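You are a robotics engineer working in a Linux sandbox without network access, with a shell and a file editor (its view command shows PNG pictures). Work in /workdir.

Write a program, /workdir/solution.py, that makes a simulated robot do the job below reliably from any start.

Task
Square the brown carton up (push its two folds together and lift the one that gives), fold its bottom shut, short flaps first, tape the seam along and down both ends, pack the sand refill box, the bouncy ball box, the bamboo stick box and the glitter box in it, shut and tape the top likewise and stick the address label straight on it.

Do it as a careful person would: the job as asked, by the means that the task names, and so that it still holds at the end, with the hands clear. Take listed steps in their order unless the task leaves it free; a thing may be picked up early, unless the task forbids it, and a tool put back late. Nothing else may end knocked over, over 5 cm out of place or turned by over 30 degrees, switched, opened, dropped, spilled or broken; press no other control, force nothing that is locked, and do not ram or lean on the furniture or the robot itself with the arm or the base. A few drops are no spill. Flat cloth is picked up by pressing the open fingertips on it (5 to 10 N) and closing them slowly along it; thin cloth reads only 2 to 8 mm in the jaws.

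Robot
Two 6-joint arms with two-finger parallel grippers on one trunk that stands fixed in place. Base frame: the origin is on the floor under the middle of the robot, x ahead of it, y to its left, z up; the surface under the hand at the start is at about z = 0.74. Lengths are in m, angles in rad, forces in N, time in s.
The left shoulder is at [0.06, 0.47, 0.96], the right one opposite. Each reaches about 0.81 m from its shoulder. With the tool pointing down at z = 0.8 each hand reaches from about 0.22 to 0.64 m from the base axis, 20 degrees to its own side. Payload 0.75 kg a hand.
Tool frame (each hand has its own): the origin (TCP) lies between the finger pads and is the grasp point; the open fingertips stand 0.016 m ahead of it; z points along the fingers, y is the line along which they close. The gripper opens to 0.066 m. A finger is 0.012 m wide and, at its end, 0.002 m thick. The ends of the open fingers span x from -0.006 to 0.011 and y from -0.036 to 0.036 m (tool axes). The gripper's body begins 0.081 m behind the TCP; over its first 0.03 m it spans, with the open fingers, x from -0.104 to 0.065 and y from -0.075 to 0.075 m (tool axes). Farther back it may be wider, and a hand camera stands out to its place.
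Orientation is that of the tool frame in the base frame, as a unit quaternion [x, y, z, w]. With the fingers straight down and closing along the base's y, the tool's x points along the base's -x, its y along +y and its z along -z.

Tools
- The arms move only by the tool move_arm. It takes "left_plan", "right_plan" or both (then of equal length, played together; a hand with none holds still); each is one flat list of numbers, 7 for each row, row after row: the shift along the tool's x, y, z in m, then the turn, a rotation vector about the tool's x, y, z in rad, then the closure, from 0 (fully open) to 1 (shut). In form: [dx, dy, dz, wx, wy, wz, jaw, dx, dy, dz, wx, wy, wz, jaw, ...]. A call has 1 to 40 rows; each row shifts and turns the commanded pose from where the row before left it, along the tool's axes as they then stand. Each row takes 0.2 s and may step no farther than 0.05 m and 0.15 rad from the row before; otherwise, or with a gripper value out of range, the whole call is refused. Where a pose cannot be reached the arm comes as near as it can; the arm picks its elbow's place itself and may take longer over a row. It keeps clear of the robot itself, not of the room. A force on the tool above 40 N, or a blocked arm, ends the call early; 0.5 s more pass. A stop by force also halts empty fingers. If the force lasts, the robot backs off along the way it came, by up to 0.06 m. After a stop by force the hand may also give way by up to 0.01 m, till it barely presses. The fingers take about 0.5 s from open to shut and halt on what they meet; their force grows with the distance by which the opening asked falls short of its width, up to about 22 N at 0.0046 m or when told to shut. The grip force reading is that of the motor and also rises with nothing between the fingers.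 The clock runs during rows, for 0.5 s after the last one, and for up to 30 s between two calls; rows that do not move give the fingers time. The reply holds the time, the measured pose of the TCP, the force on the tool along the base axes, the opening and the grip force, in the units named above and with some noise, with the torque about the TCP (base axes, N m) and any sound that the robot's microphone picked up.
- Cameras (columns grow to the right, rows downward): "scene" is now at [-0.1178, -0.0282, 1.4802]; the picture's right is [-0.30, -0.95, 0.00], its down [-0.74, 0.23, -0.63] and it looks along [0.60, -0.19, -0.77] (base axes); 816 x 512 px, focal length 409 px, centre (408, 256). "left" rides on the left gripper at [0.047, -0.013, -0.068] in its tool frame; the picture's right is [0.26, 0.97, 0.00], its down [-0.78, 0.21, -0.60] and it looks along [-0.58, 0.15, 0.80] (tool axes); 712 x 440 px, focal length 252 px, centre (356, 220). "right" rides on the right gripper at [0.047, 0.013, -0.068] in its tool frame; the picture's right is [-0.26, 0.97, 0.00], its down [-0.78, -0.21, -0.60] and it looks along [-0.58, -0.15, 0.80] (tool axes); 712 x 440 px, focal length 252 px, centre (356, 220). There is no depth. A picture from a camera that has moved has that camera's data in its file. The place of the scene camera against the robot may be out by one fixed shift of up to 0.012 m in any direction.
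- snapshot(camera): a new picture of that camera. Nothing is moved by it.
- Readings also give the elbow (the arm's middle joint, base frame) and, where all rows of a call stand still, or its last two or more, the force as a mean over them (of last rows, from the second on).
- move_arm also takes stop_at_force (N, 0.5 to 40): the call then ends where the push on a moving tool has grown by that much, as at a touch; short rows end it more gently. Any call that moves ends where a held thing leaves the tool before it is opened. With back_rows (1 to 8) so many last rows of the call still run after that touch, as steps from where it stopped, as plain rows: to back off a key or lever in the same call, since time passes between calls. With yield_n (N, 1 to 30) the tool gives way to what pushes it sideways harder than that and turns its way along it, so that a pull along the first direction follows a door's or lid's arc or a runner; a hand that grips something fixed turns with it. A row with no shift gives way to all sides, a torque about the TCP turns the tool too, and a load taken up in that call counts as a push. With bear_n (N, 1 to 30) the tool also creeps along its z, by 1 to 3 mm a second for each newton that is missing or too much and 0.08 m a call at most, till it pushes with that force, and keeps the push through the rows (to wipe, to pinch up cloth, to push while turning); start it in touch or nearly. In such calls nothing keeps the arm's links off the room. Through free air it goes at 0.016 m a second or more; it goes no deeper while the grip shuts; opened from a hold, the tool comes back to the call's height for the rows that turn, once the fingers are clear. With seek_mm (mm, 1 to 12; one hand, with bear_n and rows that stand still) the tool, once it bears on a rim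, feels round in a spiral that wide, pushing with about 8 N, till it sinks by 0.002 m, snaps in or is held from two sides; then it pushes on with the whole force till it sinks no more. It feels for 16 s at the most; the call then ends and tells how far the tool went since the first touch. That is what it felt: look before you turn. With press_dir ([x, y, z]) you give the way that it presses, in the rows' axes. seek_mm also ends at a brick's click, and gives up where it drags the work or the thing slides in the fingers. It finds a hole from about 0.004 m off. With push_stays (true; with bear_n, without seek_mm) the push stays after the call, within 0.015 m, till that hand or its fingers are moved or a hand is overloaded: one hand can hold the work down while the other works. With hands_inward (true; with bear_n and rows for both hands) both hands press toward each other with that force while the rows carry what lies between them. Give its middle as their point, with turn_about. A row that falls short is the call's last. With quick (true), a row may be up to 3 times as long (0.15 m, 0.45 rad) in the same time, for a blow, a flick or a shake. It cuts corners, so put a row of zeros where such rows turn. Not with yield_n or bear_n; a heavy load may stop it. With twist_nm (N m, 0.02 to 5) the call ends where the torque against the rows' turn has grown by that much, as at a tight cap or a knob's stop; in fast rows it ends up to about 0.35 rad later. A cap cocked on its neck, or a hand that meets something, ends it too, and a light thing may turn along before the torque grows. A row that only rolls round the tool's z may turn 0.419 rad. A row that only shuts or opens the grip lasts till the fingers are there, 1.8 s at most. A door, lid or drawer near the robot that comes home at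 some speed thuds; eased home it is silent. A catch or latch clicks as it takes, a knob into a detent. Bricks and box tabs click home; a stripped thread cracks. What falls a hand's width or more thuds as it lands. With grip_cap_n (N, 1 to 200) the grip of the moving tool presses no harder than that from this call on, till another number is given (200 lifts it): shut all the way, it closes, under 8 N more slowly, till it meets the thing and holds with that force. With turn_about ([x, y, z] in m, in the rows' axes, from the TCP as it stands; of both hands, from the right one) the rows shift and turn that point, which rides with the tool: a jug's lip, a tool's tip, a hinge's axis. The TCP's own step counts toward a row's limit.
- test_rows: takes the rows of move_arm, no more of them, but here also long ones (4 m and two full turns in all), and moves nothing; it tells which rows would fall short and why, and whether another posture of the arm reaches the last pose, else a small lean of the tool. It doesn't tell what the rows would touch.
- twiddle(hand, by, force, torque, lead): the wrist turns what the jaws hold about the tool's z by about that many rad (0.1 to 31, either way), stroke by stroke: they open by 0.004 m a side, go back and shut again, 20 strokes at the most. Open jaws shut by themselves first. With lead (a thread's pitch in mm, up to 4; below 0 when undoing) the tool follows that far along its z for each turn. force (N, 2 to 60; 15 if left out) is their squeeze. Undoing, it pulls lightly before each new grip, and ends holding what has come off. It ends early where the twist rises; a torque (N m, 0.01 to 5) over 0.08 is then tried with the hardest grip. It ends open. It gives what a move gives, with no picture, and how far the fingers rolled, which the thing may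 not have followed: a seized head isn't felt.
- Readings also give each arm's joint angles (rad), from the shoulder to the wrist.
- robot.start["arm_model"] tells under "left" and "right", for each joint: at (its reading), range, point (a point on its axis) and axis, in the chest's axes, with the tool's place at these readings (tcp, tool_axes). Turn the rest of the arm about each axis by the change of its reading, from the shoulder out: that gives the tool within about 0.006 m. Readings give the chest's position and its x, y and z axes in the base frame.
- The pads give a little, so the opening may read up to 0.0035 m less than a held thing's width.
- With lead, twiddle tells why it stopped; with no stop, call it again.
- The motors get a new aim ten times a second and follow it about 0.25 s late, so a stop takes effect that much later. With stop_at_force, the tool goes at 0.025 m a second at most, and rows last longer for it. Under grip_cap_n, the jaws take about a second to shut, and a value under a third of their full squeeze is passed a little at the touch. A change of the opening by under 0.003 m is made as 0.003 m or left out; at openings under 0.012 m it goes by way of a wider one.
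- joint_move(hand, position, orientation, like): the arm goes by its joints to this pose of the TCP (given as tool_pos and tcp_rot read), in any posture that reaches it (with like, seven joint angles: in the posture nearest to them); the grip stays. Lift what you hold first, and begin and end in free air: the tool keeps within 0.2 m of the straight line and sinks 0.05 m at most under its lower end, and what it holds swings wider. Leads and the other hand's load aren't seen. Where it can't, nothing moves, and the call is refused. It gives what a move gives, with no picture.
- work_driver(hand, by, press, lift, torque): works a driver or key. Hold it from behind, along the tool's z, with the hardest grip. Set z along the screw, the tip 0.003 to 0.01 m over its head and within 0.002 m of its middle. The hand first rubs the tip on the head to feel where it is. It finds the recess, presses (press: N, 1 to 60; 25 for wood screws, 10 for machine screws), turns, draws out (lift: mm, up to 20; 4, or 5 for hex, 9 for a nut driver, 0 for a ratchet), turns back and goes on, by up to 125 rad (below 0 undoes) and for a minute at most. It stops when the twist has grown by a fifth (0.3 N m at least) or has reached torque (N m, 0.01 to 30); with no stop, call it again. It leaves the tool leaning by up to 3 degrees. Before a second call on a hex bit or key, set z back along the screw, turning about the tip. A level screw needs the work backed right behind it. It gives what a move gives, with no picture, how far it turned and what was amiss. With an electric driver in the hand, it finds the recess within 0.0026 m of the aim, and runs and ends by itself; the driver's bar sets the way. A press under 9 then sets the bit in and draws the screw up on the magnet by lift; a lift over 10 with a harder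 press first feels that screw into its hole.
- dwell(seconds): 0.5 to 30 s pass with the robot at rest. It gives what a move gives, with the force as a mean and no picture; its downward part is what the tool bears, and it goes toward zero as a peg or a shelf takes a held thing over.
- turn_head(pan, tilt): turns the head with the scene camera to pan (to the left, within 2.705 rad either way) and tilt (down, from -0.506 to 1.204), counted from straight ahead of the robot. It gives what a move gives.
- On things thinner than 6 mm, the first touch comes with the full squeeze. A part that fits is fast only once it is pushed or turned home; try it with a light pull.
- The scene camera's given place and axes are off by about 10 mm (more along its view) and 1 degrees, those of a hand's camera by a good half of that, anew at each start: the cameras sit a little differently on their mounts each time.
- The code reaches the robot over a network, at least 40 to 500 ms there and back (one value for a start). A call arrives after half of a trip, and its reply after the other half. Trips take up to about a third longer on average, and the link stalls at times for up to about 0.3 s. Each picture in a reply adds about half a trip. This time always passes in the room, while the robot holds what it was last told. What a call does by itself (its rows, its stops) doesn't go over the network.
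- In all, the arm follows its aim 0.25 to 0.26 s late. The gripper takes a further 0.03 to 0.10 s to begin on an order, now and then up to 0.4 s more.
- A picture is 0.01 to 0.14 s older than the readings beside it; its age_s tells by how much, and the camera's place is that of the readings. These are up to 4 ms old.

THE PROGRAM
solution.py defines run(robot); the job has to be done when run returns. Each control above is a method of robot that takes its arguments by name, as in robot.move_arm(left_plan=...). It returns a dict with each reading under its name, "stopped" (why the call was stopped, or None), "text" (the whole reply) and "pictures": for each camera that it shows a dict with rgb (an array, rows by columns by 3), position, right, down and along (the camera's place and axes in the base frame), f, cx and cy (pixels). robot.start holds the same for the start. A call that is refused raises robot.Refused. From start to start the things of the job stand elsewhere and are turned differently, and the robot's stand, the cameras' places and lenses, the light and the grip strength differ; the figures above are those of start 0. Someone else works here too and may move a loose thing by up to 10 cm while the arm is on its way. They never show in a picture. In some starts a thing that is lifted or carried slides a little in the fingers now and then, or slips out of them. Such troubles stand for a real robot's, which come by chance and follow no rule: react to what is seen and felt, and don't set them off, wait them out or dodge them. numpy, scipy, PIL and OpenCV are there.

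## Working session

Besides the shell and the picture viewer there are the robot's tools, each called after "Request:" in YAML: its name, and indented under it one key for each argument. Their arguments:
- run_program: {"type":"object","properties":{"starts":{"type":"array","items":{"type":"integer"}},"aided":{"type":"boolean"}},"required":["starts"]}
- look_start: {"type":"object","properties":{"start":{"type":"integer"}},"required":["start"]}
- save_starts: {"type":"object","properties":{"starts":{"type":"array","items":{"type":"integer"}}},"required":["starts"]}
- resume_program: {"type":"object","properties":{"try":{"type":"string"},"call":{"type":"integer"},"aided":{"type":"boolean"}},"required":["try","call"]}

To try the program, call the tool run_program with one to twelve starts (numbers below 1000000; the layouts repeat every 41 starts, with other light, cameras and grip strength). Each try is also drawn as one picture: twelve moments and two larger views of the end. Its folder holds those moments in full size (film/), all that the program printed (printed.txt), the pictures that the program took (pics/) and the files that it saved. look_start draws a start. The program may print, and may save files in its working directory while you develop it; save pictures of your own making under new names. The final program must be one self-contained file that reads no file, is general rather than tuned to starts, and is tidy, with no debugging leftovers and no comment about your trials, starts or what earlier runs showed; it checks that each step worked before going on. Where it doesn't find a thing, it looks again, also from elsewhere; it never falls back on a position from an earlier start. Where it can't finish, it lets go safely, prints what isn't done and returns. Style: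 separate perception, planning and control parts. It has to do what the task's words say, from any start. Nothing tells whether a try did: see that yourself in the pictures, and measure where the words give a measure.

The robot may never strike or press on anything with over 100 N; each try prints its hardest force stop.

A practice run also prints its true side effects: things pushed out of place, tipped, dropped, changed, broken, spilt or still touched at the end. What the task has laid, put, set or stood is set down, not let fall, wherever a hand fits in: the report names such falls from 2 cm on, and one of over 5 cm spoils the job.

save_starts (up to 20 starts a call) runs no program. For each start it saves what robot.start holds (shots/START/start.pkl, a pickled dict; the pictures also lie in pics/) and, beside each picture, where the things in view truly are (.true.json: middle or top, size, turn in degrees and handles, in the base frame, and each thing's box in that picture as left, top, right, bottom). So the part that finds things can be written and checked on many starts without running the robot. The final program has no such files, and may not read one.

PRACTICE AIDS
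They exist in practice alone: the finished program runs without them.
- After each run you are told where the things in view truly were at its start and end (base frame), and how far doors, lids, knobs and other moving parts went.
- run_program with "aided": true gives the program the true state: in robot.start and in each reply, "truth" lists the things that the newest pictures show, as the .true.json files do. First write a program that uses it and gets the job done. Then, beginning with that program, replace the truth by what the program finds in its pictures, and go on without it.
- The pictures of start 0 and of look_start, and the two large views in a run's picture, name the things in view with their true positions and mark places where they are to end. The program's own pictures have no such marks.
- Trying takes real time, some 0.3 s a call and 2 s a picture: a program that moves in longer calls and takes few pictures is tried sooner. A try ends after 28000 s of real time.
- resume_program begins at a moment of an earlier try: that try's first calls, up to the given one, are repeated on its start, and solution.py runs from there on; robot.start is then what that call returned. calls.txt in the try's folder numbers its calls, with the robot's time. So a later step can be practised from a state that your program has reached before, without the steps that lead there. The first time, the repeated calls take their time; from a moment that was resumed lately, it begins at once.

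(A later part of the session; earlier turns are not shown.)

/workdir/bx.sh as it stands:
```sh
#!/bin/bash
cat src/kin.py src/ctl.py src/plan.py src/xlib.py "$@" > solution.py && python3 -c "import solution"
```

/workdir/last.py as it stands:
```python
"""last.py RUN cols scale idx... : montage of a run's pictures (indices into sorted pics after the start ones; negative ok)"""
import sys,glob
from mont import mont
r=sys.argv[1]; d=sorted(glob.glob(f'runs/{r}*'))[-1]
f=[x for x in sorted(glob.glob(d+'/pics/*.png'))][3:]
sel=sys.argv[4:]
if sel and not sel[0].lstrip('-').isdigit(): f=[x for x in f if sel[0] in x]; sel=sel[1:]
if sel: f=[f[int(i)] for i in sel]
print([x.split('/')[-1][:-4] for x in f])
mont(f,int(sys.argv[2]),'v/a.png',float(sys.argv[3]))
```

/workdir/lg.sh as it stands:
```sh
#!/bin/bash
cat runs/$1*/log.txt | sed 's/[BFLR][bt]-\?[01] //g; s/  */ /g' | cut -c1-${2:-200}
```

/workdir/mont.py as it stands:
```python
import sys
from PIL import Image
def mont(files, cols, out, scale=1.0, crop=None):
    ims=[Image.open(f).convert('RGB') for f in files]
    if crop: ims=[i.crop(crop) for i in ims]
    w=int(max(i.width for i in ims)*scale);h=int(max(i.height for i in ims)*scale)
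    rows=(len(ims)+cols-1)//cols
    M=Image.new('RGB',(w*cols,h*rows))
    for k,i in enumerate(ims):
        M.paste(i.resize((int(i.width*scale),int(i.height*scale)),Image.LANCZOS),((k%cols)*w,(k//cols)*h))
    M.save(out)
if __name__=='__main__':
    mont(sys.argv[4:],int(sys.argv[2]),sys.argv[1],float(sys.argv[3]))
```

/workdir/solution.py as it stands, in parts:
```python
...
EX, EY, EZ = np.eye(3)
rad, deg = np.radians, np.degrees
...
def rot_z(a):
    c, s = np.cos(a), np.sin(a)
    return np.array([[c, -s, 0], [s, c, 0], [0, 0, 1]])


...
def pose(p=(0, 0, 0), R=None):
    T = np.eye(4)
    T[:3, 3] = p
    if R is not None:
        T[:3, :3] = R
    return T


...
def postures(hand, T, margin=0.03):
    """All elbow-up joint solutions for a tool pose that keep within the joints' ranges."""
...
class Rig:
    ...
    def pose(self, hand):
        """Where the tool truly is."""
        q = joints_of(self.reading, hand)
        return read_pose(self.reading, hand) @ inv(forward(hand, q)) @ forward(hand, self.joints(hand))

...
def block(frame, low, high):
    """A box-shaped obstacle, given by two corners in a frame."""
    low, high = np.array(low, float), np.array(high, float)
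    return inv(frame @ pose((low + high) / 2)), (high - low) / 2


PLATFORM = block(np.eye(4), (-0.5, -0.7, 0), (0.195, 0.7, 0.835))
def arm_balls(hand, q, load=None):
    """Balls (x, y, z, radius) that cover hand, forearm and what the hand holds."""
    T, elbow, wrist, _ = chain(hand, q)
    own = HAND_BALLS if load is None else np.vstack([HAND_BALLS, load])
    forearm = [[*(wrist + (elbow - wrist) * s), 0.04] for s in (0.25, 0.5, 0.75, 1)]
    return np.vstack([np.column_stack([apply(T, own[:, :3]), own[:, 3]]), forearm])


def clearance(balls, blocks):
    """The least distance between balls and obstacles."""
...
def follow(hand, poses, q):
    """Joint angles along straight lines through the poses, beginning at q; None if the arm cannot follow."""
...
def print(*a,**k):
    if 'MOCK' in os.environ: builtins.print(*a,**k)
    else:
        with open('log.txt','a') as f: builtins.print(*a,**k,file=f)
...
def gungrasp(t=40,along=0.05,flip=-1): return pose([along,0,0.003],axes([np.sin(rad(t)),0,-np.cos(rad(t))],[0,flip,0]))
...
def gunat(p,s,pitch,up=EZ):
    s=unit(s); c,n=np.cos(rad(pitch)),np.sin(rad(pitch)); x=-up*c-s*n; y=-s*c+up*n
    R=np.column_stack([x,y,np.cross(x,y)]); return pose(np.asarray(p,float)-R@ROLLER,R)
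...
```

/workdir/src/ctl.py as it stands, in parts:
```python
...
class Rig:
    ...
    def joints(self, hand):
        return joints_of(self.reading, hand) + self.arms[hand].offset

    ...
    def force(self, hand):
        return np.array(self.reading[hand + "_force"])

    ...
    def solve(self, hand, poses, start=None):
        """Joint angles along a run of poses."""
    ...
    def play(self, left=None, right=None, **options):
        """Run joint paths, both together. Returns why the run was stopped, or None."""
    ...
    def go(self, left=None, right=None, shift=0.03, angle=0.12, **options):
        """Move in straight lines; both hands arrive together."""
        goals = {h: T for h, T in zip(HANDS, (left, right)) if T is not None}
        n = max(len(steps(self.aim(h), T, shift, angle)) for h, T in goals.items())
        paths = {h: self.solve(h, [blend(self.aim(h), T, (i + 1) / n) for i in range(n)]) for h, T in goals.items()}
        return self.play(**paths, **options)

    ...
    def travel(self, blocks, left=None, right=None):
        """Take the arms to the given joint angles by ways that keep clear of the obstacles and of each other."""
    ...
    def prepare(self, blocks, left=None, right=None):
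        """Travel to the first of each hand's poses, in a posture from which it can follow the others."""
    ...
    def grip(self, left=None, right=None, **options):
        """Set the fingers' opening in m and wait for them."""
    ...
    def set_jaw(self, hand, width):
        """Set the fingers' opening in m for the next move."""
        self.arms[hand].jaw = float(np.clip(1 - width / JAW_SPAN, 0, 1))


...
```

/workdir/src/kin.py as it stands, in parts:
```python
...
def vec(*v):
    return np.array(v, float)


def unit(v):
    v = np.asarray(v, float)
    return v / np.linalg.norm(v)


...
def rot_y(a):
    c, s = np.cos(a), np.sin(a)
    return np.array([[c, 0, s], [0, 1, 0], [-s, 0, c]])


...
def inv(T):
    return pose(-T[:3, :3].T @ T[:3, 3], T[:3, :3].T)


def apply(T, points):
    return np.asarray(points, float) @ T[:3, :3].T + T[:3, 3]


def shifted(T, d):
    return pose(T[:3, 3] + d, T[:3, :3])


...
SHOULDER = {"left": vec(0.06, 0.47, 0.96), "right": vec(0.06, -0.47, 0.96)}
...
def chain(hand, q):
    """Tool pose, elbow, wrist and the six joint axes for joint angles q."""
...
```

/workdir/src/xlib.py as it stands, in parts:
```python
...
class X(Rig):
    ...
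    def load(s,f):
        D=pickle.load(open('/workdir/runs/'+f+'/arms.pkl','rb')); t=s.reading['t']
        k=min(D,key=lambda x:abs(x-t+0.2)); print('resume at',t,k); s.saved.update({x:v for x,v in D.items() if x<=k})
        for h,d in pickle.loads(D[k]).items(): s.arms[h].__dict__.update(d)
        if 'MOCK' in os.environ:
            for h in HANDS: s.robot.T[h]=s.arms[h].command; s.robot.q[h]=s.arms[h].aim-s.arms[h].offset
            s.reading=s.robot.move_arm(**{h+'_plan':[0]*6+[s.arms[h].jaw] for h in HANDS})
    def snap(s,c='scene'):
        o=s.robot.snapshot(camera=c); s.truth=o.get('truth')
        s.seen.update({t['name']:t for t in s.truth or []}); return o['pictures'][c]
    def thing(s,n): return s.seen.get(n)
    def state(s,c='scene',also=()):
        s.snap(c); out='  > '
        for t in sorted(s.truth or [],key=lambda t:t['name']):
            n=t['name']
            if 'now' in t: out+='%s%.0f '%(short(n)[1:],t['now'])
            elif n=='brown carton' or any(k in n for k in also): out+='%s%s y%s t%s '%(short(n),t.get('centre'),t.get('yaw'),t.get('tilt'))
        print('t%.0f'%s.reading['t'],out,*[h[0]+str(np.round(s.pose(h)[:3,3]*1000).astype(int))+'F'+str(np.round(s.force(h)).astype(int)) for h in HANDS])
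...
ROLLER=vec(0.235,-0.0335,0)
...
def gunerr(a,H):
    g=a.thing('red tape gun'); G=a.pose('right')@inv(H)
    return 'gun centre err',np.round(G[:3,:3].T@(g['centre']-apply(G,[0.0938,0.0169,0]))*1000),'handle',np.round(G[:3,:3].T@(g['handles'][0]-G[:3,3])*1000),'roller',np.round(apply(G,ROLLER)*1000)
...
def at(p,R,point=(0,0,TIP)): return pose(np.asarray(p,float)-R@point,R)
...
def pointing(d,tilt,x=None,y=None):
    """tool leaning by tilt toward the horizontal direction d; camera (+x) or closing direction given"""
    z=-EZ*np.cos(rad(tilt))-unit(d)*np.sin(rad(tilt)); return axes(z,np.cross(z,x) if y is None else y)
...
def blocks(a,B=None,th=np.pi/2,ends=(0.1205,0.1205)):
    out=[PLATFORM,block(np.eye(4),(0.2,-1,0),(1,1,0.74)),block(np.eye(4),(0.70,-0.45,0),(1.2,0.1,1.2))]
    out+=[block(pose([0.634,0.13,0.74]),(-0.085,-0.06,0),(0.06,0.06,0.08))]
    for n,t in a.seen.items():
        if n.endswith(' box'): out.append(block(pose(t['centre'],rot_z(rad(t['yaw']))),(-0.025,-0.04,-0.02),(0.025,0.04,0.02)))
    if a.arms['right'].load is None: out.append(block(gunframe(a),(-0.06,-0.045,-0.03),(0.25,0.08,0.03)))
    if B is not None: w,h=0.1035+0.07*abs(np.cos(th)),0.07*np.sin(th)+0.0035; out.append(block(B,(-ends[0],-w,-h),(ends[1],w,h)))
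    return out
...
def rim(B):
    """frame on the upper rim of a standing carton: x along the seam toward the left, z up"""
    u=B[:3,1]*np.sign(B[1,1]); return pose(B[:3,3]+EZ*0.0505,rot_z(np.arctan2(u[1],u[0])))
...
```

```bash
cd /workdir && cat runs/041*/log.txt | sed 's/\. / /g; s/\.\]/]/g; s/  */ /g; s/\[ /[/g' | sed 's/Jx.*Jz \[[^]]*\]//' | cut -c1-200; python3 last.py 041 4 0.5 left
```

```text
resume at 340.1 340.0
t342 cmd [-120 -3 -50] at [-121 1 -50] F [-7 -15 -3] dq [-6 -3 1 -6 15 4]  [1 2 -1] [1 2 5] [0.326, -0.126]
t343 cmd [-110 -3 -50] at [-115 1 -50] F [-9 -14 -4] dq [-11 -6 4 -7 9 -5]  [0 2 -1] [1 2 4] [0.326, -0.126]
t344 cmd [-105 -3 -50] at [-115 2 -50] F [-11 -14 -2] dq [-16 -9 6 -12 8 -14]  [0 2 -1] [0 2 5] [0.326, -0.126]
t345 cmd [-100 -3 -50] at [-113 2 -51] F [-11 -14 -3] dq [-18 -10 5 -16 5 -23]  [0 2 -1] [1 1 5] [0.326, -0.126]
t346 cmd [-95 -3 -50] at [-110 3 -51] F [-12 -13 -3] dq [-18 -11 6 -19 3 -26]  [-0 3 -0] [0 1 4] [0.326, -0.126]
t347 cmd [-90 -3 -50] at [-108 3 -51] F [-12 -13 -3] dq [-19 -12 5 -25 4 -29]  [-1 3 -1] [1 -0 4] [0.326, -0.126]
t348 cmd [-85 -3 -50] at [-104 3 -51] F [-13 -14 -3] dq [-17 -13 4 -32 1 -28]  [-1 4 -0] [2 -2 4] [0.326, -0.126]
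t350 cmd [-80 -3 -50] at [-100 3 -52] F [-13 -13 -2] dq [-20 -11 4 -30 -1 -30]  [-1 4 -1] [1 -3 5] [0.326, -0.126]
t351 cmd [-72 -3 -35] at [-94 4 -41] F [-7 0 -14] dq [-19 -9 14 -25 -9 -45]  [-1 5 -1] [1 -5 5] [0.323, -0.124]
 t352.6 heard: rip
t353 cmd [-72 -3 -20] at [-92 5 -27] F [-6 -0 -13] dq [-19 -11 19 -24 -8 -45]  [-2 6 -1] [1 -5 4] [0.323, -0.123]
 t353.9 heard: rip
t354 cmd [-72 -3 -5] at [-91 6 -11] F [-6 -0 -12] dq [-19 -14 21 -21 -5 -46]  [-1 5 -1] [2 -4 4] [0.322, -0.123]
 t356.2 heard: rip
t356 cmd [-97 -3 8] at [-103 3 8] F [4 12 -10] dq [-7 -17 14 -10 3 -12]  [1 4 -1] [2 -2 4] [0.325, -0.125]
t360 cmd [-70 -3 0] at [-94 5 0] F [-10 -14 1] dq [-18 -16 10 -38 4 -31]  [0 5 -1] [3 -4 5] [0.323, -0.124]
 t361.5 heard: snap
 t376.5 heard: rip
t376 cmd [0 -3 0] at [-37 1 5] F [-14 12 -11] dq [-23 -5 1 -53 30 -39]  [2 7 0] [6 -6 4] [0.287, -0.096]
t380 cmd [50 -3 -0] at [48 -2 10] F [-9 12 -4] dq [12 -9 -4 -21 21 3]  [4 5 0] [6 -3 7] [0.281, -0.086]
 t383.6 heard: snap
t384 cmd [90 -3 0] at [90 -2 9] F [-14 11 -4] dq [9 2 -17 -14 24 -7]  [5 4 0] [6 -2 8] [0.281, -0.086]
t386 cmd [100 -3 -0] at [100 -0 8] F [-16 13 -4] dq [8 -1 -10 -12 20 -6]  [5 4 1] [6 -1 8] [0.281, -0.086]
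t387 cmd [108 -3 -1] at [108 -2 7] F [-18 13 -2] dq [6 4 -16 -17 19 -12]  [5 4 0] [7 -1 9] [0.281, -0.086]
t388 cmd [112 -3 -6] at [110 -2 7] F [-18 14 -0] dq [6 1 -15 -24 21 -22]  [5 3 -0] [7 -1 9] [0.281, -0.085]
t390 cmd [108 -3 -14] at [108 -4 7] F [20 -12 3] dq [11 -4 -25 -29 21 -39]  [5 4 0] [7 -1 8] [0.282, -0.085]
t391 cmd [102 -3 -20] at [102 -4 4] F [19 -12 4] dq [11 -4 -29 -33 24 -49]  [5 4 0] [7 -2 8] [0.282, -0.085]
t393 cmd [97 -3 -30] at [95 -6 -2] F [17 -12 4] dq [10 -9 -22 -38 23 -49]  [4 5 0] [6 -4 7] [0.282, -0.085]
t394 cmd [92 -3 -40] at [90 -7 -5] F [17 -10 4] dq [12 -22 -13 -47 24 -60]  [3 7 1] [6 -5 7] [0.282, -0.085]
t395 cmd [92 -3 -50] at [88 -10 -10] F [5 -2 11] dq [9 -17 -15 -60 20 -81]  [2 8 1] [6 -7 7] [0.281, -0.086]
t397 cmd [100 -3 -50] at [90 -10 -10] F [13 -11 7] dq [4 -22 -18 -56 27 -80]  [2 9 1] [6 -6 6] [0.281, -0.086]
t400 cmd [170 -3 60] at [173 2 58] F [-1 0 -11] dq [11 -0 8 -11 13 20]  [7 2 1] [8 3 9] [0.281, -0.086]
the left hand cannot work at [0.51 -0.13 0.96]
['289_left', '299_left', '320_left', '324_left']
```

View /workdir/v/a.png

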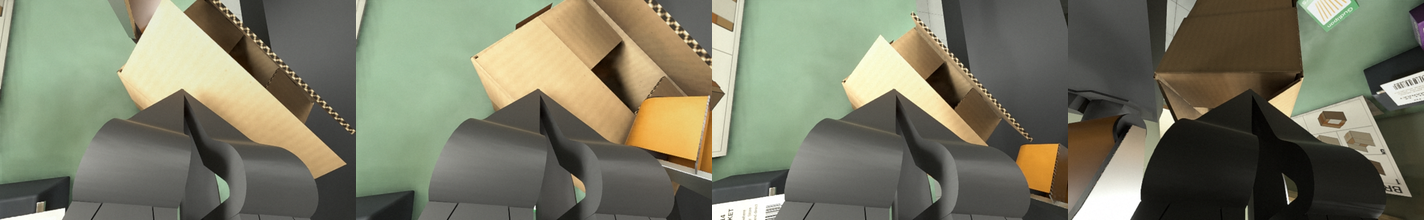

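```bash
cd /workdir; cat > an11.py <<'E'
import numpy as np,itertools
from solution import *
import builtins; print=builtins.print
BL=[PLATFORM,block(np.eye(4),(0.2,-1,0),(1,1,0.74))]
def test(cx,cy,psi,flip,tilt,zr,p0=-55,p1=78):
    S=pose([cx,cy,zr],rot_z(rad(psi))); H=gungrasp(tilt,flip=flip)
    way=[S@gunat([x,0,z],EX,p)@H for x,z,p in((-0.135,-0.04,p0),(-0.1,-0.04,p0),(-0.1,0.0,p0),(-0.11,0.02,-15),(-0.1,0,-10),(0,0,10),(0.1,0,35),(0.11,0.02,p1),(0.125,0,p1),(0.095,-0.045,p1),(0.115,-0.045,42),(0.14,0.03,42))]
    best=(-9,0,0)
    for q in postures('right',way[0]):
        w=follow('right',way,q)
        if w: best=max(best,(min(map(ease,w)),min(clearance(arm_balls('right',q),BL) for q in w[::2]),np.sign(q[4])))
    return best
if __name__=='__main__':
  for flip in (-1,1):
    for psi in (90,105,120,135,150):
        print('flip',flip,'psi',psi)
        for cx in (0.36,0.42,0.48):
            print('  ',cx,*[' | '.join('%5.2f %3.0f %s'%(b[0],b[1]*1000,'+-'[int(b[2]<0)]) if b[0]>-9 else '     .     ' for zr in (0.9115,0.847) for b in [test(cx,cy,psi,flip,40,zr)])+' ||' for cy in (-0.06,-0.14,-0.22,-0.3)])
E
timeout 500 python3 an11.py
```

```text
flip -1 psi 90
   0.36      .      |      .      ||      .      |      .      ||      .      |      .      ||      .      |      .      ||
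   0.42      .      |      .      ||      .      |      .      ||      .      |      .      ||      .      |      .      ||
   0.48      .      |      .      ||      .      |      .      ||      .      |      .      ||      .      |      .      ||
flip -1 psi 105
   0.36      .      |      .      ||      .      |      .      ||      .      |      .      ||  0.35  38 + |  0.23 -25 + ||
   0.42      .      |      .      ||      .      |      .      ||      .      |      .      ||  0.36  62 + |  0.17  20 + ||
   0.48      .      |      .      ||      .      |      .      ||      .      |      .      ||  0.30  88 + |  0.17  27 + ||
flip -1 psi 120
   0.36      .      |      .      ||      .      |      .      ||  0.39  38 + |  0.18 -26 + ||  0.45  38 + |  0.22 -26 + ||
   0.42      .      |      .      ||      .      |      .      ||  0.39  38 + |  0.16 -26 + ||  0.41  38 + |  0.18 -26 + ||
   0.48      .      |      .      ||      .      |      .      ||  0.38  53 + |  0.18  20 + ||  0.32  53 + |  0.16  20 + ||
flip -1 psi 135
   0.36      .      |      .      ||  0.39  38 + |  0.17 -26 + ||  0.41  38 + |  0.18 -26 + ||  0.42  38 + |  0.20 -26 + ||
   0.42      .      |      .      ||  0.37  38 + |  0.18 -26 + ||  0.30  38 + |  0.15 -26 + ||  0.16  38 + |  0.09 -26 + ||
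   0.48  0.02  38 + |      .      ||      .      |      .      ||      .      |      .      ||      .      |      .      ||
flip -1 psi 150
   0.36  0.19  38 + |  0.12 -26 + ||  0.22  38 + |  0.14 -26 + ||  0.17  38 + |  0.11 -26 + ||      .      |      .      ||
   0.42      .      |      .      ||      .      |      .      ||      .      |      .      ||      .      |      .      ||
   0.48      .      |      .      ||      .      |      .      ||      .      |      .      ||      .      |      .      ||
flip 1 psi 90
   0.36      .      |      .      ||      .      |      .      ||      .      |      .      ||      .      |      .      ||
   0.42      .      |      .      ||      .      |      .      ||      .      |      .      ||      .      |      .      ||
   0.48      .      |      .      ||      .      |      .      ||      .      |      .      ||      .      |      .      ||
flip 1 psi 105
   0.36      .      |      .      ||      .      |      .      ||      .      |      .      ||      .      |      .      ||
   0.42      .      |      .      ||      .      |      .      ||      .      |      .      ||      .      |      .      ||
   0.48      .      |      .      ||      .      |      .      ||      .      |      .      ||      .      |      .      ||
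flip 1 psi 120
   0.36      .      |      .      ||      .      |      .      ||      .      |      .      ||      .      |      .      ||
   0.42      .      |      .      ||      .      |      .      ||      .      |      .      ||      .      |      .      ||
   0.48      .      |      .      ||      .      |      .      ||      .      |      .      ||      .      |      .      ||
flip 1 psi 135
   0.36      .      |      .      ||      .      |      .      ||      .      |      .      ||      .      |      .      ||
   0.42      .      |      .      ||      .      |      .      ||      .      |      .      ||      .      |      .      ||
   0.48      .      |      .      ||      .      |      .      ||      .      |      .      ||      .      |      .      ||
flip 1 psi 150
   0.36      .      |      .      ||      .      |      .      ||      .      |      .      ||      .      |      .      ||
   0.42      .      |      .      ||      .      |      .      ||      .      |      .      ||      .      |      .      ||
   0.48      .      |      .      ||      .      |      .      ||      .      |      .      ||      .      |      .      ||
```

```bash
cd /workdir && python3 -c "
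from an11 import *
for p0,p1 in ((-55,70),(-55,74),(-50,66),(-45,66)): print(p0,p1,test(0.376,-0.074,135.8,-1,40,0.9115,p0,p1))
"; ./lg.sh 024 170 | tail -12; cat src/x10.py; cat an7.py | head -20; ls runs/00[1-4]*/pics | head -70 | tr '\n' ' '
```

```text
-55 70 (np.float64(0.21449085302891593), np.float64(0.09345542466745252), np.float64(1.0))
-55 74 (np.float64(0.1873632669615443), np.float64(0.07804341207206325), np.float64(1.0))
-50 66 (np.float64(0.24142571945558525), np.float64(0.08924957908716938), np.float64(1.0))
-45 66 (np.float64(0.24142571945558525), np.float64(0.10786275385054313), np.float64(1.0))
t59 carton [466 -31 793] x [ 1. 0.02 -0. ] y [-0.02 1. -0. ] th 135 Bt-7 n 10 err 1
 l[353 -64 752]F[-2 9 14] r[460 -95 836]F[-20 -26 12]
t61 carton [467 -93 813] x [1. 0.02 0. ] y [-0.02 1. -0. ] th 79 n 10 err 1
t65.8 r [463 -93 852] e[0 1 0] F[9 5 5] op66 stopped in row 20 (right hand): the force on the tool passed its limit at 40 N (the readings are from after th stops so far:1
t66 carton [471 -23 793] x [1. 0.06 0. ] y [-0.06 1. -0. ] th 135 Bt-12 n 10 err 1
 l[360 -61 752]F[0 2 2] r[464 -89 837]F[9 5 5]
t68 carton [474 -79 814] x [ 1. 0.06 -0. ] y [-0.06 1. 0. ] th 85 n 10 err 1
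t69 carton [474 -79 814] x [ 1. 0.06 -0. ] y [-0.06 1. 0. ] th 84 n 9 err 1
 l[471 29 812]F[-10 14 7] r[ 481 -179 813]F[-13 -12 6]
 l[342 -42 864]F[-9 11 10] r[ 477 -201 865]F[-9 -9 8]
t89 carton [ 419 -115 861] x [-0. -0. -1.] y [-0.63 0.77 -0. ] th 75 Lt5 n 10 err 1
t91 carton [ 418 -113 861] x [-0. -0. -1.] y [-0.63 0.77 0. ] th 75 Lt5 n 10 err 1
def run(robot):
    n=which(robot); a=X(robot,OFFS[n]); a.theta=rad(2)
    a.state(); movebox(a,'glitter box',{12:(0.53,0.18),21:(0.42,0.19),24:(0.54,0.19)}[n],rad(0 if n==12 else 90))
    for dz in (0,0.002,-0.002):
        if squeeze(a,ground(*carton(a)),dz): break
    else: return
    B,th=carton(a)
    if 'MOCK' in os.environ: th=rad(50); B=pose([0.448,-0.135,0.797])
    if th<rad(30): return
    B,th=overbend(a,ground(B,th),th)
    if 'MOCK' in os.environ: B=pose([0.448,-0.09,0.8135])
    elif abs(deg(th)-90)>8: return
    up=shifted(B,[0,0,0.078]); c=vec(0.41,-0.12,0); R=rot_z(rad(40))@rot_y(np.pi/2)
    carry(a,B,[up,pose(c+EZ*0.892,R),pose(c+EZ*0.862,R)],EZ,{'left':(35,35),'right':(35,-25)}); carton(a)
import json
for f in ('kin','ctl','plan'): exec(open(f'src/{f}.py').read())
np.set_printoptions(precision=2,suppress=True,linewidth=200)
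def things(n): return {t['name']:t for c in('scene','left','right') for t in json.load(open(f'shots/{n}/pics/000_{c}.true.json'))['things']}
if __name__=='__main__':
  print(JOINT_LOW,JOINT_HIGH)
  for n in range(0,31):
    g=things(n).get('red tape gun')
    if not g: print(n,'no gun'); continue
    G=pose(g['handles'][0],rot_z(rad(g['yaw']))); out=''
    for t in (40,44):
        T=G@pose([0.05,0,0.003],axes([np.sin(rad(t)),0,-np.cos(rad(t))],[0,-1,0]))
        for q in postures('right',T):
            if q[4]<0:
                w=follow('right',[T,shifted(T,[0,0,0.08])],q); out+=' %s %s'%(q[3:],None if w is None else w[-1][3:])
    print(n,np.array(g['handles'][0][:2]),g['yaw'],out)
runs/003_start1/pics: 000_left.json 000_left.png 000_right.json 000_right.png 000_scene.json 000_scene.png  runs/004_start12/pics: 000_left.json 000_left.png 000_right.json 000_right.png 000_scene.json 000_scene.png 007_scene.json 007_scene.png 009_right.json 009_right.png 011_right.json 011_right.png 014_right.json 014_right.png 016_right.json 016_right.png 020_right.json 020_right.png 025_right.json 025_right.png 029_left.json 029_left.png 031_left.json 031_left.png 036_scene.json 036_scene.png 
```

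```bash
cd /workdir && python3 - <<'E'
import json,numpy as np
for n in range(31):
    D={}
    for c in('scene','left','right'):
        for t in json.load(open(f'shots/{n}/pics/000_{c}.true.json'))['things']: D[t['name']]=t
    f=lambda k:('%.2f %5.2f %4.0f'%(*D[k]['centre'][:2],D[k]['yaw']) if k in D else '      -        ')
    print('%2d'%n,'C',f('brown carton'),'|F',f('label feeder'),'|G',f('red tape gun'),'|Lf',f('carton leaflet'),'|',*['%.2f,%.2f'%tuple(D[k]['centre'][:2]) for k in D if k.endswith(' box')], D['brown carton']['centre'][2])
E
```

```text
 0 C 0.47 -0.15  -95 |F 0.60  0.10  -80 |G       -         |Lf       -         | 0.31,0.08 0.43,0.14 0.29,-0.12 0.46,0.03 0.742
 1 C 0.39 -0.04   16 |F 0.64  0.23  -83 |G       -         |Lf       -         | 0.38,0.29 0.50,0.27 0.33,0.20 0.50,0.18 0.742
 2 C 0.41 -0.10  -88 |F 0.61  0.15  -58 |G       -         |Lf       -         | 0.32,0.06 0.43,0.17 0.30,0.16 0.58,-0.01 0.742
 3 C 0.47 -0.12 -118 |F 0.64  0.14  -96 |G       -         |Lf       -         | 0.33,0.19 0.46,0.20 0.33,0.05 0.48,0.10 0.742
 4 C 0.39 -0.17 -101 |F 0.65  0.10 -113 |G       -         |Lf       -         | 0.48,0.02 0.35,0.13 0.38,0.01 0.61,-0.17 0.742Traceback (most recent call last):
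  File "<stdin>", line 7, in <module>
KeyError: 'brown carton'
```

```bash
cd /workdir && python3 - <<'E'
import json,numpy as np
for n in range(5,31):
    D={}
    for c in('scene','left','right'):
        for t in json.load(open(f'shots/{n}/pics/000_{c}.true.json'))['things']: D[t['name']]=t
    f=lambda k:('%.2f %5.2f %4.0f'%(*D[k]['centre'][:2],D[k]['yaw']) if k in D else '-')
    print('%2d'%n,'C',f('brown carton'),'|F',f('label feeder'),'|G',f('red tape gun'),'|L',f('carton leaflet'),'|',*['%.2f,%.2f'%tuple(D[k]['centre'][:2]) for k in D if k.endswith(' box')])
E
python3 -c "
from PIL import Image
W=Image.new('RGB',(1424,880))
for k,f in enumerate(['029_left','031_left','014_right','025_right']): W.paste(Image.open(f'runs/004_start12/pics/{f}.png'),((k%2)*712,(k//2)*440))
W.save('v/a.png')"
```

```text
 5 C - |F 0.68  0.11  -90 |G 0.44 -0.43   16 |L - | 0.36,0.20 0.48,0.16 0.34,0.08 0.50,0.06
 6 C 0.51 -0.16  -88 |F 0.67  0.11  -92 |G - |L - | 0.41,0.15 0.55,0.09 0.37,-0.02 0.51,0.01
 7 C 0.41 -0.14  -73 |F 0.66  0.13  -74 |G - |L - | 0.34,0.21 0.45,0.21 0.34,0.04 0.51,0.10
 8 C 0.32 -0.30  -97 |F 0.56 -0.02  -89 |G - |L - | 0.30,0.03 0.43,-0.01 0.33,-0.12 0.43,-0.13
 9 C 0.43 -0.21  -87 |F 0.60  0.07  -83 |G - |L - | 0.32,0.08 0.48,0.06 0.35,-0.02 0.53,-0.06
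10 C - |F 0.67  0.16  -75 |G - |L - | 0.33,0.16 0.44,0.15 0.38,0.04 0.54,0.10
11 C 0.48 -0.05  -88 |F 0.64  0.19 -111 |G - |L - | 0.39,0.25 0.50,0.25 0.36,0.14 0.45,0.13
12 C 0.45 -0.09  -90 |F - |G 0.47 -0.45    5 |L - | 0.33,0.17 0.45,0.21 0.37,0.08 0.51,0.05
13 C 0.42 -0.12  -56 |F 0.61  0.08 -106 |G - |L - | 0.34,0.17 0.44,0.19 0.35,0.04 0.46,0.07
14 C 0.35 -0.11  -98 |F 0.57  0.11  -89 |G - |L - | 0.31,0.16 0.43,0.17 0.29,0.07 0.44,0.06
15 C 0.36 -0.11  -89 |F 0.64  0.12  -80 |G - |L - | 0.37,0.20 0.51,0.16 0.36,0.05 0.49,0.03
16 C 0.44 -0.06  -87 |F 0.56  0.21  -95 |G - |L - | 0.33,0.27 0.43,0.24 0.32,0.10 0.51,0.09
17 C 0.43 -0.15  -91 |F 0.61  0.11  -92 |G - |L - | 0.26,0.04 0.46,0.13 0.39,0.01 0.48,0.01
18 C 0.41 -0.13  -87 |F - |G 0.50 -0.48   20 |L - | 0.33,0.20 0.46,0.20 0.40,0.12 0.53,0.10
19 C 0.34 -0.20  -86 |F 0.64  0.03 -119 |G - |L - | 0.32,0.06 0.43,0.11 0.34,-0.04 0.51,-0.02
20 C 0.38 -0.07  -87 |F 0.63  0.14  -89 |G - |L - | 0.63,-0.07 0.34,0.17 0.35,0.07 0.47,0.12
21 C 0.45 -0.09  -90 |F 0.63  0.13  -90 |G - |L - | 0.34,0.21 0.51,0.19 0.33,0.07 0.51,0.06
22 C 0.38 -0.15  -97 |F - |G - |L 0.70 -0.23  -91 | 0.31,0.12 0.42,0.14 0.31,0.03 0.41,0.04
23 C 0.45 -0.19  -90 |F 0.63  0.03  -90 |G - |L - | 0.34,0.06 0.46,0.10 0.62,-0.12 0.45,-0.04
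24 C 0.45 -0.09  -90 |F - |G 0.47 -0.45    5 |L - | 0.35,0.17 0.46,0.14 0.35,0.09 0.52,0.07
25 C 0.36 -0.13  -66 |F - |G 0.46 -0.46   19 |L - | 0.32,0.15 0.54,0.20 0.34,0.04 0.47,0.10
26 C - |F - |G - |L - | 0.39,0.21 0.54,0.19 0.41,0.08 0.53,0.07
27 C 0.40 -0.07 -106 |F 0.62  0.20 -109 |G - |L - | 0.33,0.25 0.45,0.20 0.32,0.14 0.46,0.10
28 C 0.42 -0.28  -68 |F 0.61 -0.03  -83 |G - |L - | 0.35,0.02 0.46,0.04 0.33,-0.09 0.44,-0.07
29 C 0.49 -0.07  -67 |F 0.65  0.17  -88 |G - |L - | 0.32,0.24 0.43,0.26 0.33,0.11 0.49,0.16
30 C 0.40 -0.10  -97 |F 0.67  0.14  -77 |G - |L - | 0.31,0.20 0.54,0.19 0.38,0.09 0.52,0.06
```

View /workdir/v/a.png

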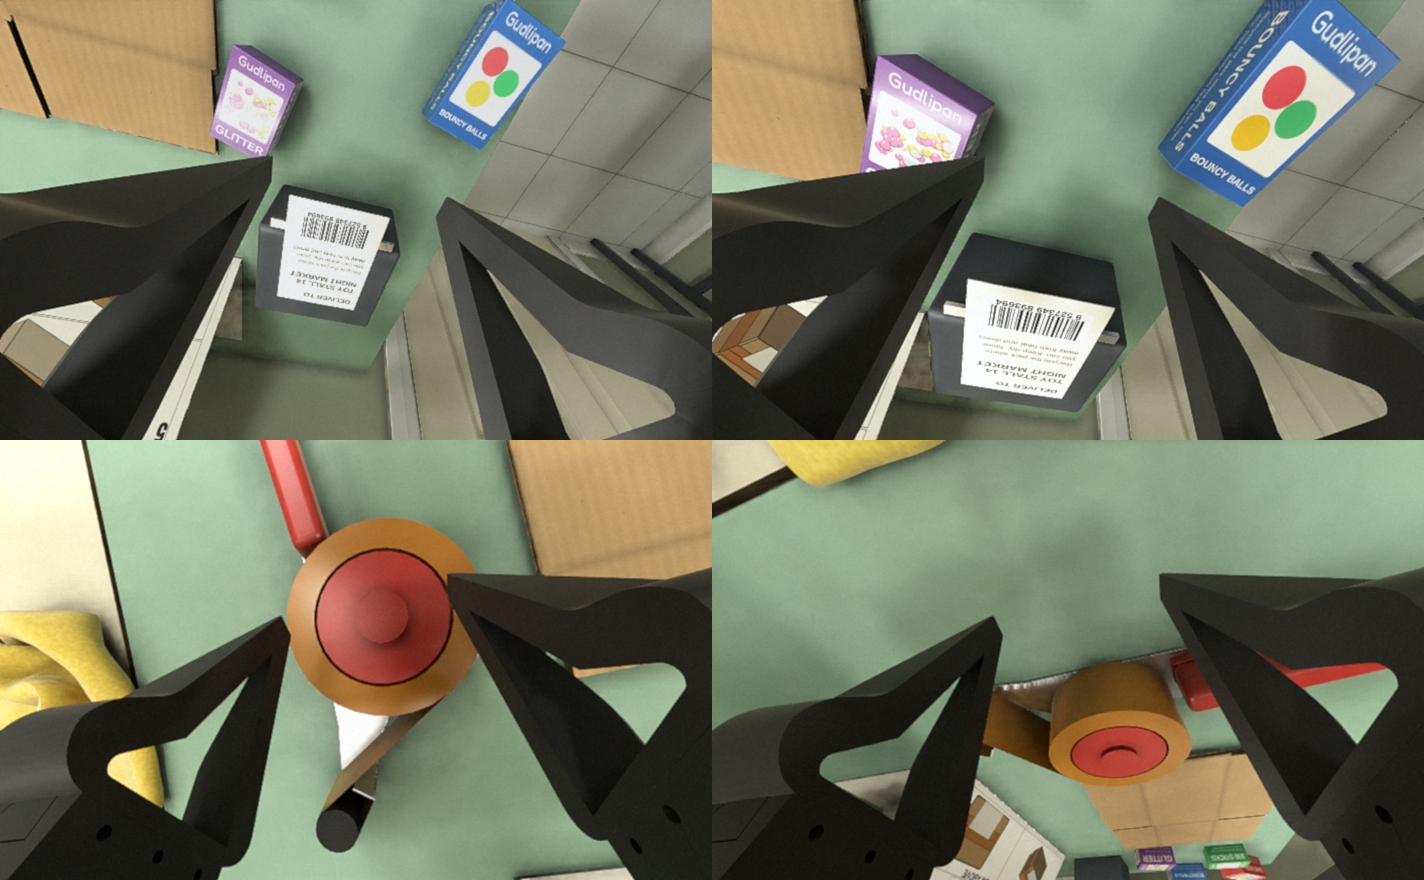

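```bash
cd /workdir && cat >> src/plan.py <<'E'


STIFFNESS = vec(200, 200, 300, 60, 60, 20)


def pushing(hand, q, point, force):
    """The aim with which a point of the tool, held up at posture q, pushes with a force."""
    T, elbow, wrist, joint_axes = chain(hand, q)
    levers = apply(T, point) - np.array([SHOULDER[hand]] * 2 + [elbow] + [wrist] * 3)
    return q + np.cross(joint_axes, levers) @ force / STIFFNESS
E
cat > src/x21.py <<'E'
def run(robot):
    a=X(robot); a.load('036_start12'); a.theta=rad(90)
    B=pose([0.376,-0.074,0.861],rot_z(rad(45.8))@rot_y(np.pi/2)); S=rim(B); H=gungrasp(); tipG=apply(inv(H),ROLLER)
    def G(x,z,p,y=-0.001): return S@gunat([x,y,z],EX,p)@H
    def L(z,x=0.06): return S@at([x,0,z],pointing(EX,66,x=EX))
    cur=[-0.14,-0.045,-12,0,0]
    def roll(*keys,step=0.006):
        K=[np.array(cur,float)]+[np.array(k,float) for k in keys]; cur[:]=keys[-1]
        W=[A+(Bq-A)*(i+1)/n for A,Bq in zip(K,K[1:]) for n in [int(np.ceil(max(np.abs(Bq-A)/[step,step,5,3,3])))] for i in range(max(n,1))]
        Q=a.solve('right',[G(*w[:3]) for w in W])
        a.play(right=[pushing('right',q,tipG,S[:3,:3]@vec(w[3],0,w[4])) for q,w in zip(Q,W)]); show()
    def show():
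        a.snap(); Gn=inv(S)@a.pose('right')@inv(H); R=apply(Gn,ROLLER); c=a.thing('brown carton')
        print('t%.0f'%a.reading['t'],cur,'at',np.round(R*1000),'F',np.round(S[:3,:3].T@a.force('right')),'dq',np.round((a.joints('right')-a.arms['right'].aim)*1000),*gunerr(a,H)[1:4:2],c['centre'][:2])
    a.go(left=L(-0.008),shift=0.006)
    roll((-0.15,-0.03,-55,0,0),step=0.02); roll((-0.116,-0.04,-55,0,0)); roll((-0.116,-0.04,-55,4,0)); roll((-0.116,-0.04,-55,6.5,0))
    roll((-0.116,-0.022,-55,6.5,0)); roll((-0.116,-0.003,-55,6.5,0))
    roll((-0.118,0.0,-55,0,0),(-0.118,0.012,-45,0,0),(-0.11,0.022,-25,0,0),(-0.098,0.02,-8,0,0),(-0.098,0.014,-5,0,0))
    roll((-0.098,0.014,-5,0,-6)); roll((-0.06,0.014,0,0,-6))
    a.go(left=L(0.05,0.12))
    d=unit([0.5,-1,0])
    def L2(z): return S@at([0.02,-0.054,z],pointing(d,52,x=-d))
    a.set_jaw('left',0); bl=blocks(a,B,ends=(0.052,0.1205))
    a.prepare(bl+[block(S,(-0.15,-0.035,0),(-0.03,0.035,0.3))],left=[L2(0.04),L2(0)]); a.snap('left'); a.go(left=L2(-0.011),shift=0.01)
    roll((0.02,0.014,10,0,-6),step=0.008); roll((0.098,0.014,25,0,-6),step=0.008); a.snap('left')
    roll((0.1,0.018,30,0,0),(0.112,0.018,55,0,0),(0.122,0.008,74,0,0),(0.122,-0.004,74,0,0),(0.116,-0.004,74,0,0))
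    roll((0.116,-0.004,74,-6.5,0)); roll((0.116,-0.022,74,-6.5,0)); roll((0.116,-0.042,74,-6.5,0))
    for p in (66,58,50,42):
        roll((0.116,-0.042,p,-2,0))
        if 'snap' in a.heard: break
    roll((0.14,-0.04,50,0,0),(0.16,0.06,34,0,0),step=0.02); a.go(left=L2(0.08)); a.snap('left')
    T=pose([0.379,-0.478,0.769],rot_z(rad(5)))@H
    a.travel(bl,right=max(postures('right',shifted(T,[0,0,0.08]),0.0),key=lambda q:q[4])); a.go(right=shifted(T,[0,0,0.015])); a.go(right=shifted(T,[0,0,0.001]),shift=0.005)
    a.grip(right=0.05); a.go(right=T@pose([0,0,-0.07])); a.arms['right'].load=None; a.state(also=['gun'])
    for x,d in ((-0.12,-EX),):
        w=unit([-1,0.6,0]); a.set_jaw('right',1); a.prepare(blocks(a,B,ends=(0.052,0.1205)),right=[S@at([-0.13,0.03,0.04],pointing(w,25,x=w))]); a.snap('right')
E
grep -m1 -o '"name": "red tape gun".*' shots/12/pics/*.true.json | head -2 | cut -c1-400; ./bx.sh src/x21.py && T0=340 timeout 100 python3 mock.py 12
```

```text
shots/12/pics/000_left.true.json:"name": "red tape gun", "centre": [0.472, -0.453, 0.769], "size": [0.307, 0.125, 0.058], "yaw": 5.0, "tilt": 0, "foot_top_z": [0.74, 0.798], "handles": [[0.38, -0.478, 0.769]]}]}
shots/12/pics/000_right.true.json:"name": "red tape gun", "centre": [0.472, -0.453, 0.769], "size": [0.307, 0.125, 0.058], "yaw": 5.0, "tilt": 0, "foot_top_z": [0.74, 0.798], "handles": [[0.38, -0.478, 0.769]], "box": [70, 82, 252, 287]}]}

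mock t 410 calls 33
```

Request:
resume_program:
  try: "036_start12"
  call: 213
  aided: true

```text
start 12: the program ran to its end; ended at 415 s after 57 calls; force stops 0; side effects: none; picture: runs/042_start12/film.png
truly, at the start (base frame, m): brown carton middle [0.448, -0.09, 0.742], turned -90.0 degrees; sand refill box middle [0.334, 0.169, 0.758], turned -137.0 degrees; brown carton inside top [0.403, -0.09, 0.813], turned -90.0 degrees; bouncy ball box middle [0.451, 0.213, 0.757], turned 78.0 degrees; bamboo stick box middle [0.372, 0.082, 0.755], turned -92.0 degrees; glitter box middle [0.512, 0.047, 0.756], turned 73.0 degrees; address label middle [0.608, 0.13, 0.815], turned -90.0 degrees; brown carton back wall middle [0.448, -0.23, 0.751], turned to 178.0 degrees (shut 90.0, open 0.0); brown carton back bottom flap middle [0.362, -0.23, 0.751], turned to 0.0 degrees (shut 90.0, open 0.0); brown carton back top flap middle [0.534, -0.23, 0.751], turned to 0.0 degrees (shut 90.0, open 0.0); brown carton front bottom flap middle [0.362, -0.09, 0.742], turned to 0.0 degrees (shut 90.0, open 0.0); brown carton left wall middle [0.448, -0.06, 0.748], turned to 2.0 degrees (shut 90.0, open 0.0); brown carton left bottom flap middle [0.366, -0.06, 0.748], turned to 0.0 degrees (shut 90.0, open 0.0); brown carton front top flap middle [0.534, -0.09, 0.742], turned to 0.0 degrees (shut 90.0, open 0.0); brown carton left top flap middle [0.53, -0.06, 0.748], turned to 0.0 degrees (shut 90.0, open 0.0); red tape gun middle [0.472, -0.453, 0.769], turned 5.0 degrees
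truly, at the end (base frame, m): brown carton middle [0.267, -0.064, 0.861], turned -50.0 degrees; sand refill box middle [0.334, 0.17, 0.758], turned -136.0 degrees; brown carton inside top [0.322, -0.018, 0.906], turned -50.0 degrees; bouncy ball box middle [0.451, 0.214, 0.757], turned 78.0 degrees; bamboo stick box middle [0.373, 0.102, 0.755], turned -90.0 degrees; glitter box middle [0.528, 0.179, 0.756], turned 87.0 degrees; address label middle [0.608, 0.13, 0.815], turned -90.0 degrees; brown carton back bottom flap middle [0.35, 0.005, 0.912], turned to 90.3 degrees (shut 90.0, open 0.0); brown carton right bottom flap middle [0.364, -0.069, 0.908], turned to 90.0 degrees (shut 90.0, open 0.0); brown carton front bottom flap middle [0.294, -0.041, 0.912], turned to 90.2 degrees (shut 90.0, open 0.0); brown carton back wall middle [0.377, 0.028, 0.861], turned to 90.2 degrees (shut 90.0, open 0.0); brown carton left bottom flap middle [0.28, 0.033, 0.908], turned to 90.0 degrees (shut 90.0, open 0.0); brown carton right wall middle [0.387, -0.096, 0.861], turned to 89.8 degrees (shut 90.0, open 0.0); brown carton left wall middle [0.257, 0.06, 0.861], turned to 89.8 degrees (shut 90.0, open 0.0); brown carton right top flap middle [0.387, -0.097, 0.779], turned to -0.0 degrees (shut 90.0, open 0.0); brown carton back top flap middle [0.377, 0.027, 0.775], turned to 0.7 degrees (shut 90.0, open 0.0)
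truly, parts that move: brown carton back wall turns from 90 (shut) to 0 (open) degrees: 178 at the start, 90.2 to 178 on the way, 90.2 at the end; brown carton back bottom flap turns from 90 (shut) to 0 (open) degrees: 0 at the start, 0 to 90.4 on the way, 90.3 at the end; brown carton back top flap turns from 90 (shut) to 0 (open) degrees: 0 at the start, 0 to 0.7 on the way, 0.7 at the end; brown carton front bottom flap turns from 90 (shut) to 0 (open) degrees: 0 at the start, 0 to 90.3 on the way, 90.2 at the end; brown carton left wall turns from 90 (shut) to 0 (open) degrees: 2 at the start, 2 to 89.8 on the way, 89.8 at the end; brown carton left bottom flap turns from 90 (shut) to 0 (open) degrees: 0 at the start, 0 to 90 on the way, 90 at the end; brown carton front top flap turns from 90 (shut) to 0 (open) degrees: 0 at the start, 0 to 1.4 on the way, 1.1 at the end; brown carton left top flap turns from 90 (shut) to 0 (open) degrees: 0 at the start, 0 to 4 on the way, 4 at the end
```

```bash
cd /workdir && cat runs/042*/log.txt | sed 's/\. / /g; s/\.\]/]/g; s/  */ /g; s/\[ /[/g' | cut -c1-200; python3 last.py 042 4 0.5 left; cp v/a.png v/b.png;  python3 last.py 042 1 1 right
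```

```text
resume at 340.1 340.0
t343 [-0.15, -0.03, -55, 0, 0] at [-148 5 -31] F [12 12 -4] dq [-1 -14 20 -12 1 -8] [-1 2 -2] [-1 2 3] [0.326, -0.126]
t345 [-0.116, -0.04, -55, 0, 0] at [-115 3 -42] F [-13 -12 -9] dq [-1 -9 14 -8 1 -4] [-0 2 -1] [-1 2 4] [0.326, -0.126]
 t346.4 heard: rip
t346 [-0.116, -0.04, -55, 4, 0] at [-113 6 -40] F [-11 -9 -6] dq [-13 -13 14 -9 -1 -22] [-1 2 -1] [-1 2 4] [0.324, -0.125]
t347 [-0.116, -0.04, -55, 6.5, 0] at [-111 8 -38] F [-7 -1 -4] dq [-21 -13 14 -8 -2 -29] [-1 2 -1] [0 2 4] [0.322, -0.124]
 t348.9 heard: rip
t349 [-0.116, -0.022, -55, 6.5, 0] at [-110 10 -23] F [-3 1 -12] dq [-19 -5 8 -15 4 -26] [-1 3 -2] [-0 1 4] [0.322, -0.124]
 t350.4 heard: rip
t350 [-0.116, -0.003, -55, 6.5, 0] at [-110 10 -4] F [-3 1 -12] dq [-17 1 3 -17 8 -19] [-1 2 -2] [-1 1 3] [0.321, -0.124]
t354 [-0.098, 0.014, -5, 0, 0] at [-97 5 14] F [-6 -15 1] dq [-2 -10 8 -5 12 16] [-1 2 -2] [0 2 5] [0.322, -0.125]
 t355.2 heard: rip
t355 [-0.098, 0.014, -5, 0, -6] at [-106 11 7] F [-3 0 4] dq [-6 -22 7 -14 3 -5] [0 3 -1] [1 1 4] [0.322, -0.125]
 t357.4 heard: rip, rip
t357 [-0.06, 0.014, 0, 0, -6] at [-86 11 11] F [-8 -12 6] dq [-21 -26 -3 -33 9 -27] [-1 5 -0] [2 -5 4] [0.322, -0.125]
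t372 [0.02, 0.014, 10, 0, -6] at [-8 10 9] F [-10 13 -6] dq [-12 -19 2 -43 24 -33] [0 5 1] [4 -6 4] [0.267, -0.064]
 t374.4 heard: rip, rip
t374 [0.098, 0.014, 25, 0, -6] at [96 4 14] F [-10 11 -3] dq [11 -12 -11 -28 24 1] [1 2 2] [2 1 3] [0.267, -0.064]
 t378.1 heard: rip
t378 [0.116, -0.004, 74, 0, 0] at [116 -2 9] F [22 -15 -2] dq [3 9 -36 -20 16 -39] [2 3 1] [3 1 3] [0.267, -0.064]
t380 [0.116, -0.004, 74, -6.5, 0] at [103 4 10] F [11 -8 -3] dq [3 2 -20 -14 16 -12] [2 3 2] [3 0 3] [0.267, -0.064]
 t381.0 heard: rip
t381 [0.116, -0.022, 74, -6.5, 0] at [101 1 2] F [-3 4 6] dq [3 1 -28 -30 18 -54] [1 4 2] [2 -2 3] [0.267, -0.064]
t383 [0.116, -0.042, 74, -6.5, 0] at [100 0 -8] F [4 -3 9] dq [3 -4 -31 -42 22 -76] [-0 5 2] [3 -5 2] [0.267, -0.064]
t384 [0.116, -0.042, 66, -2, 0] at [104 -4 -14] F [18 -13 2] dq [-3 -4 -31 -34 22 -67] [-1 8 3] [3 -7 1] [0.267, -0.064]
t385 [0.116, -0.042, 58, -2, 0] at [106 -4 -11] F [17 -12 5] dq [8 -17 -12 -42 21 -50] [-0 9 3] [4 -7 1] [0.267, -0.064]
t386 [0.116, -0.042, 50, -2, 0] at [104 -5 -8] F [15 -11 8] dq [12 -21 -17 -43 25 -53] [-1 9 2] [4 -7 2] [0.267, -0.064]
 t387.1 heard: rip
t387 [0.116, -0.042, 42, -2, 0] at [103 -6 -5] F [12 -8 10] dq [14 -28 -20 -42 28 -58] [-1 9 2] [4 -7 1] [0.267, -0.064]
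 t389.4 heard: rip
t389 [0.16, 0.06, 34, 0, 0] at [164 2 59] F [0 1 -12] dq [13 15 -21 -12 23 12] [4 2 3] [4 4 4] [0.267, -0.064]
 t400.1 heard: snap
t406 > C[0.267, -0.064, 0.861] y-50.0 t90 Bb90 Bw90 Fb90 Ft1 Lb90 Lw90 Rb90 Rw90 redtapegun[0.476, -0.452, 0.769] y4.0 t0 l[400 -5 1002]F[4 -3 -3] r[386 -475 832]F[8 0 -7]
['281_left', '287_left', '307_left']
['316_right']
```

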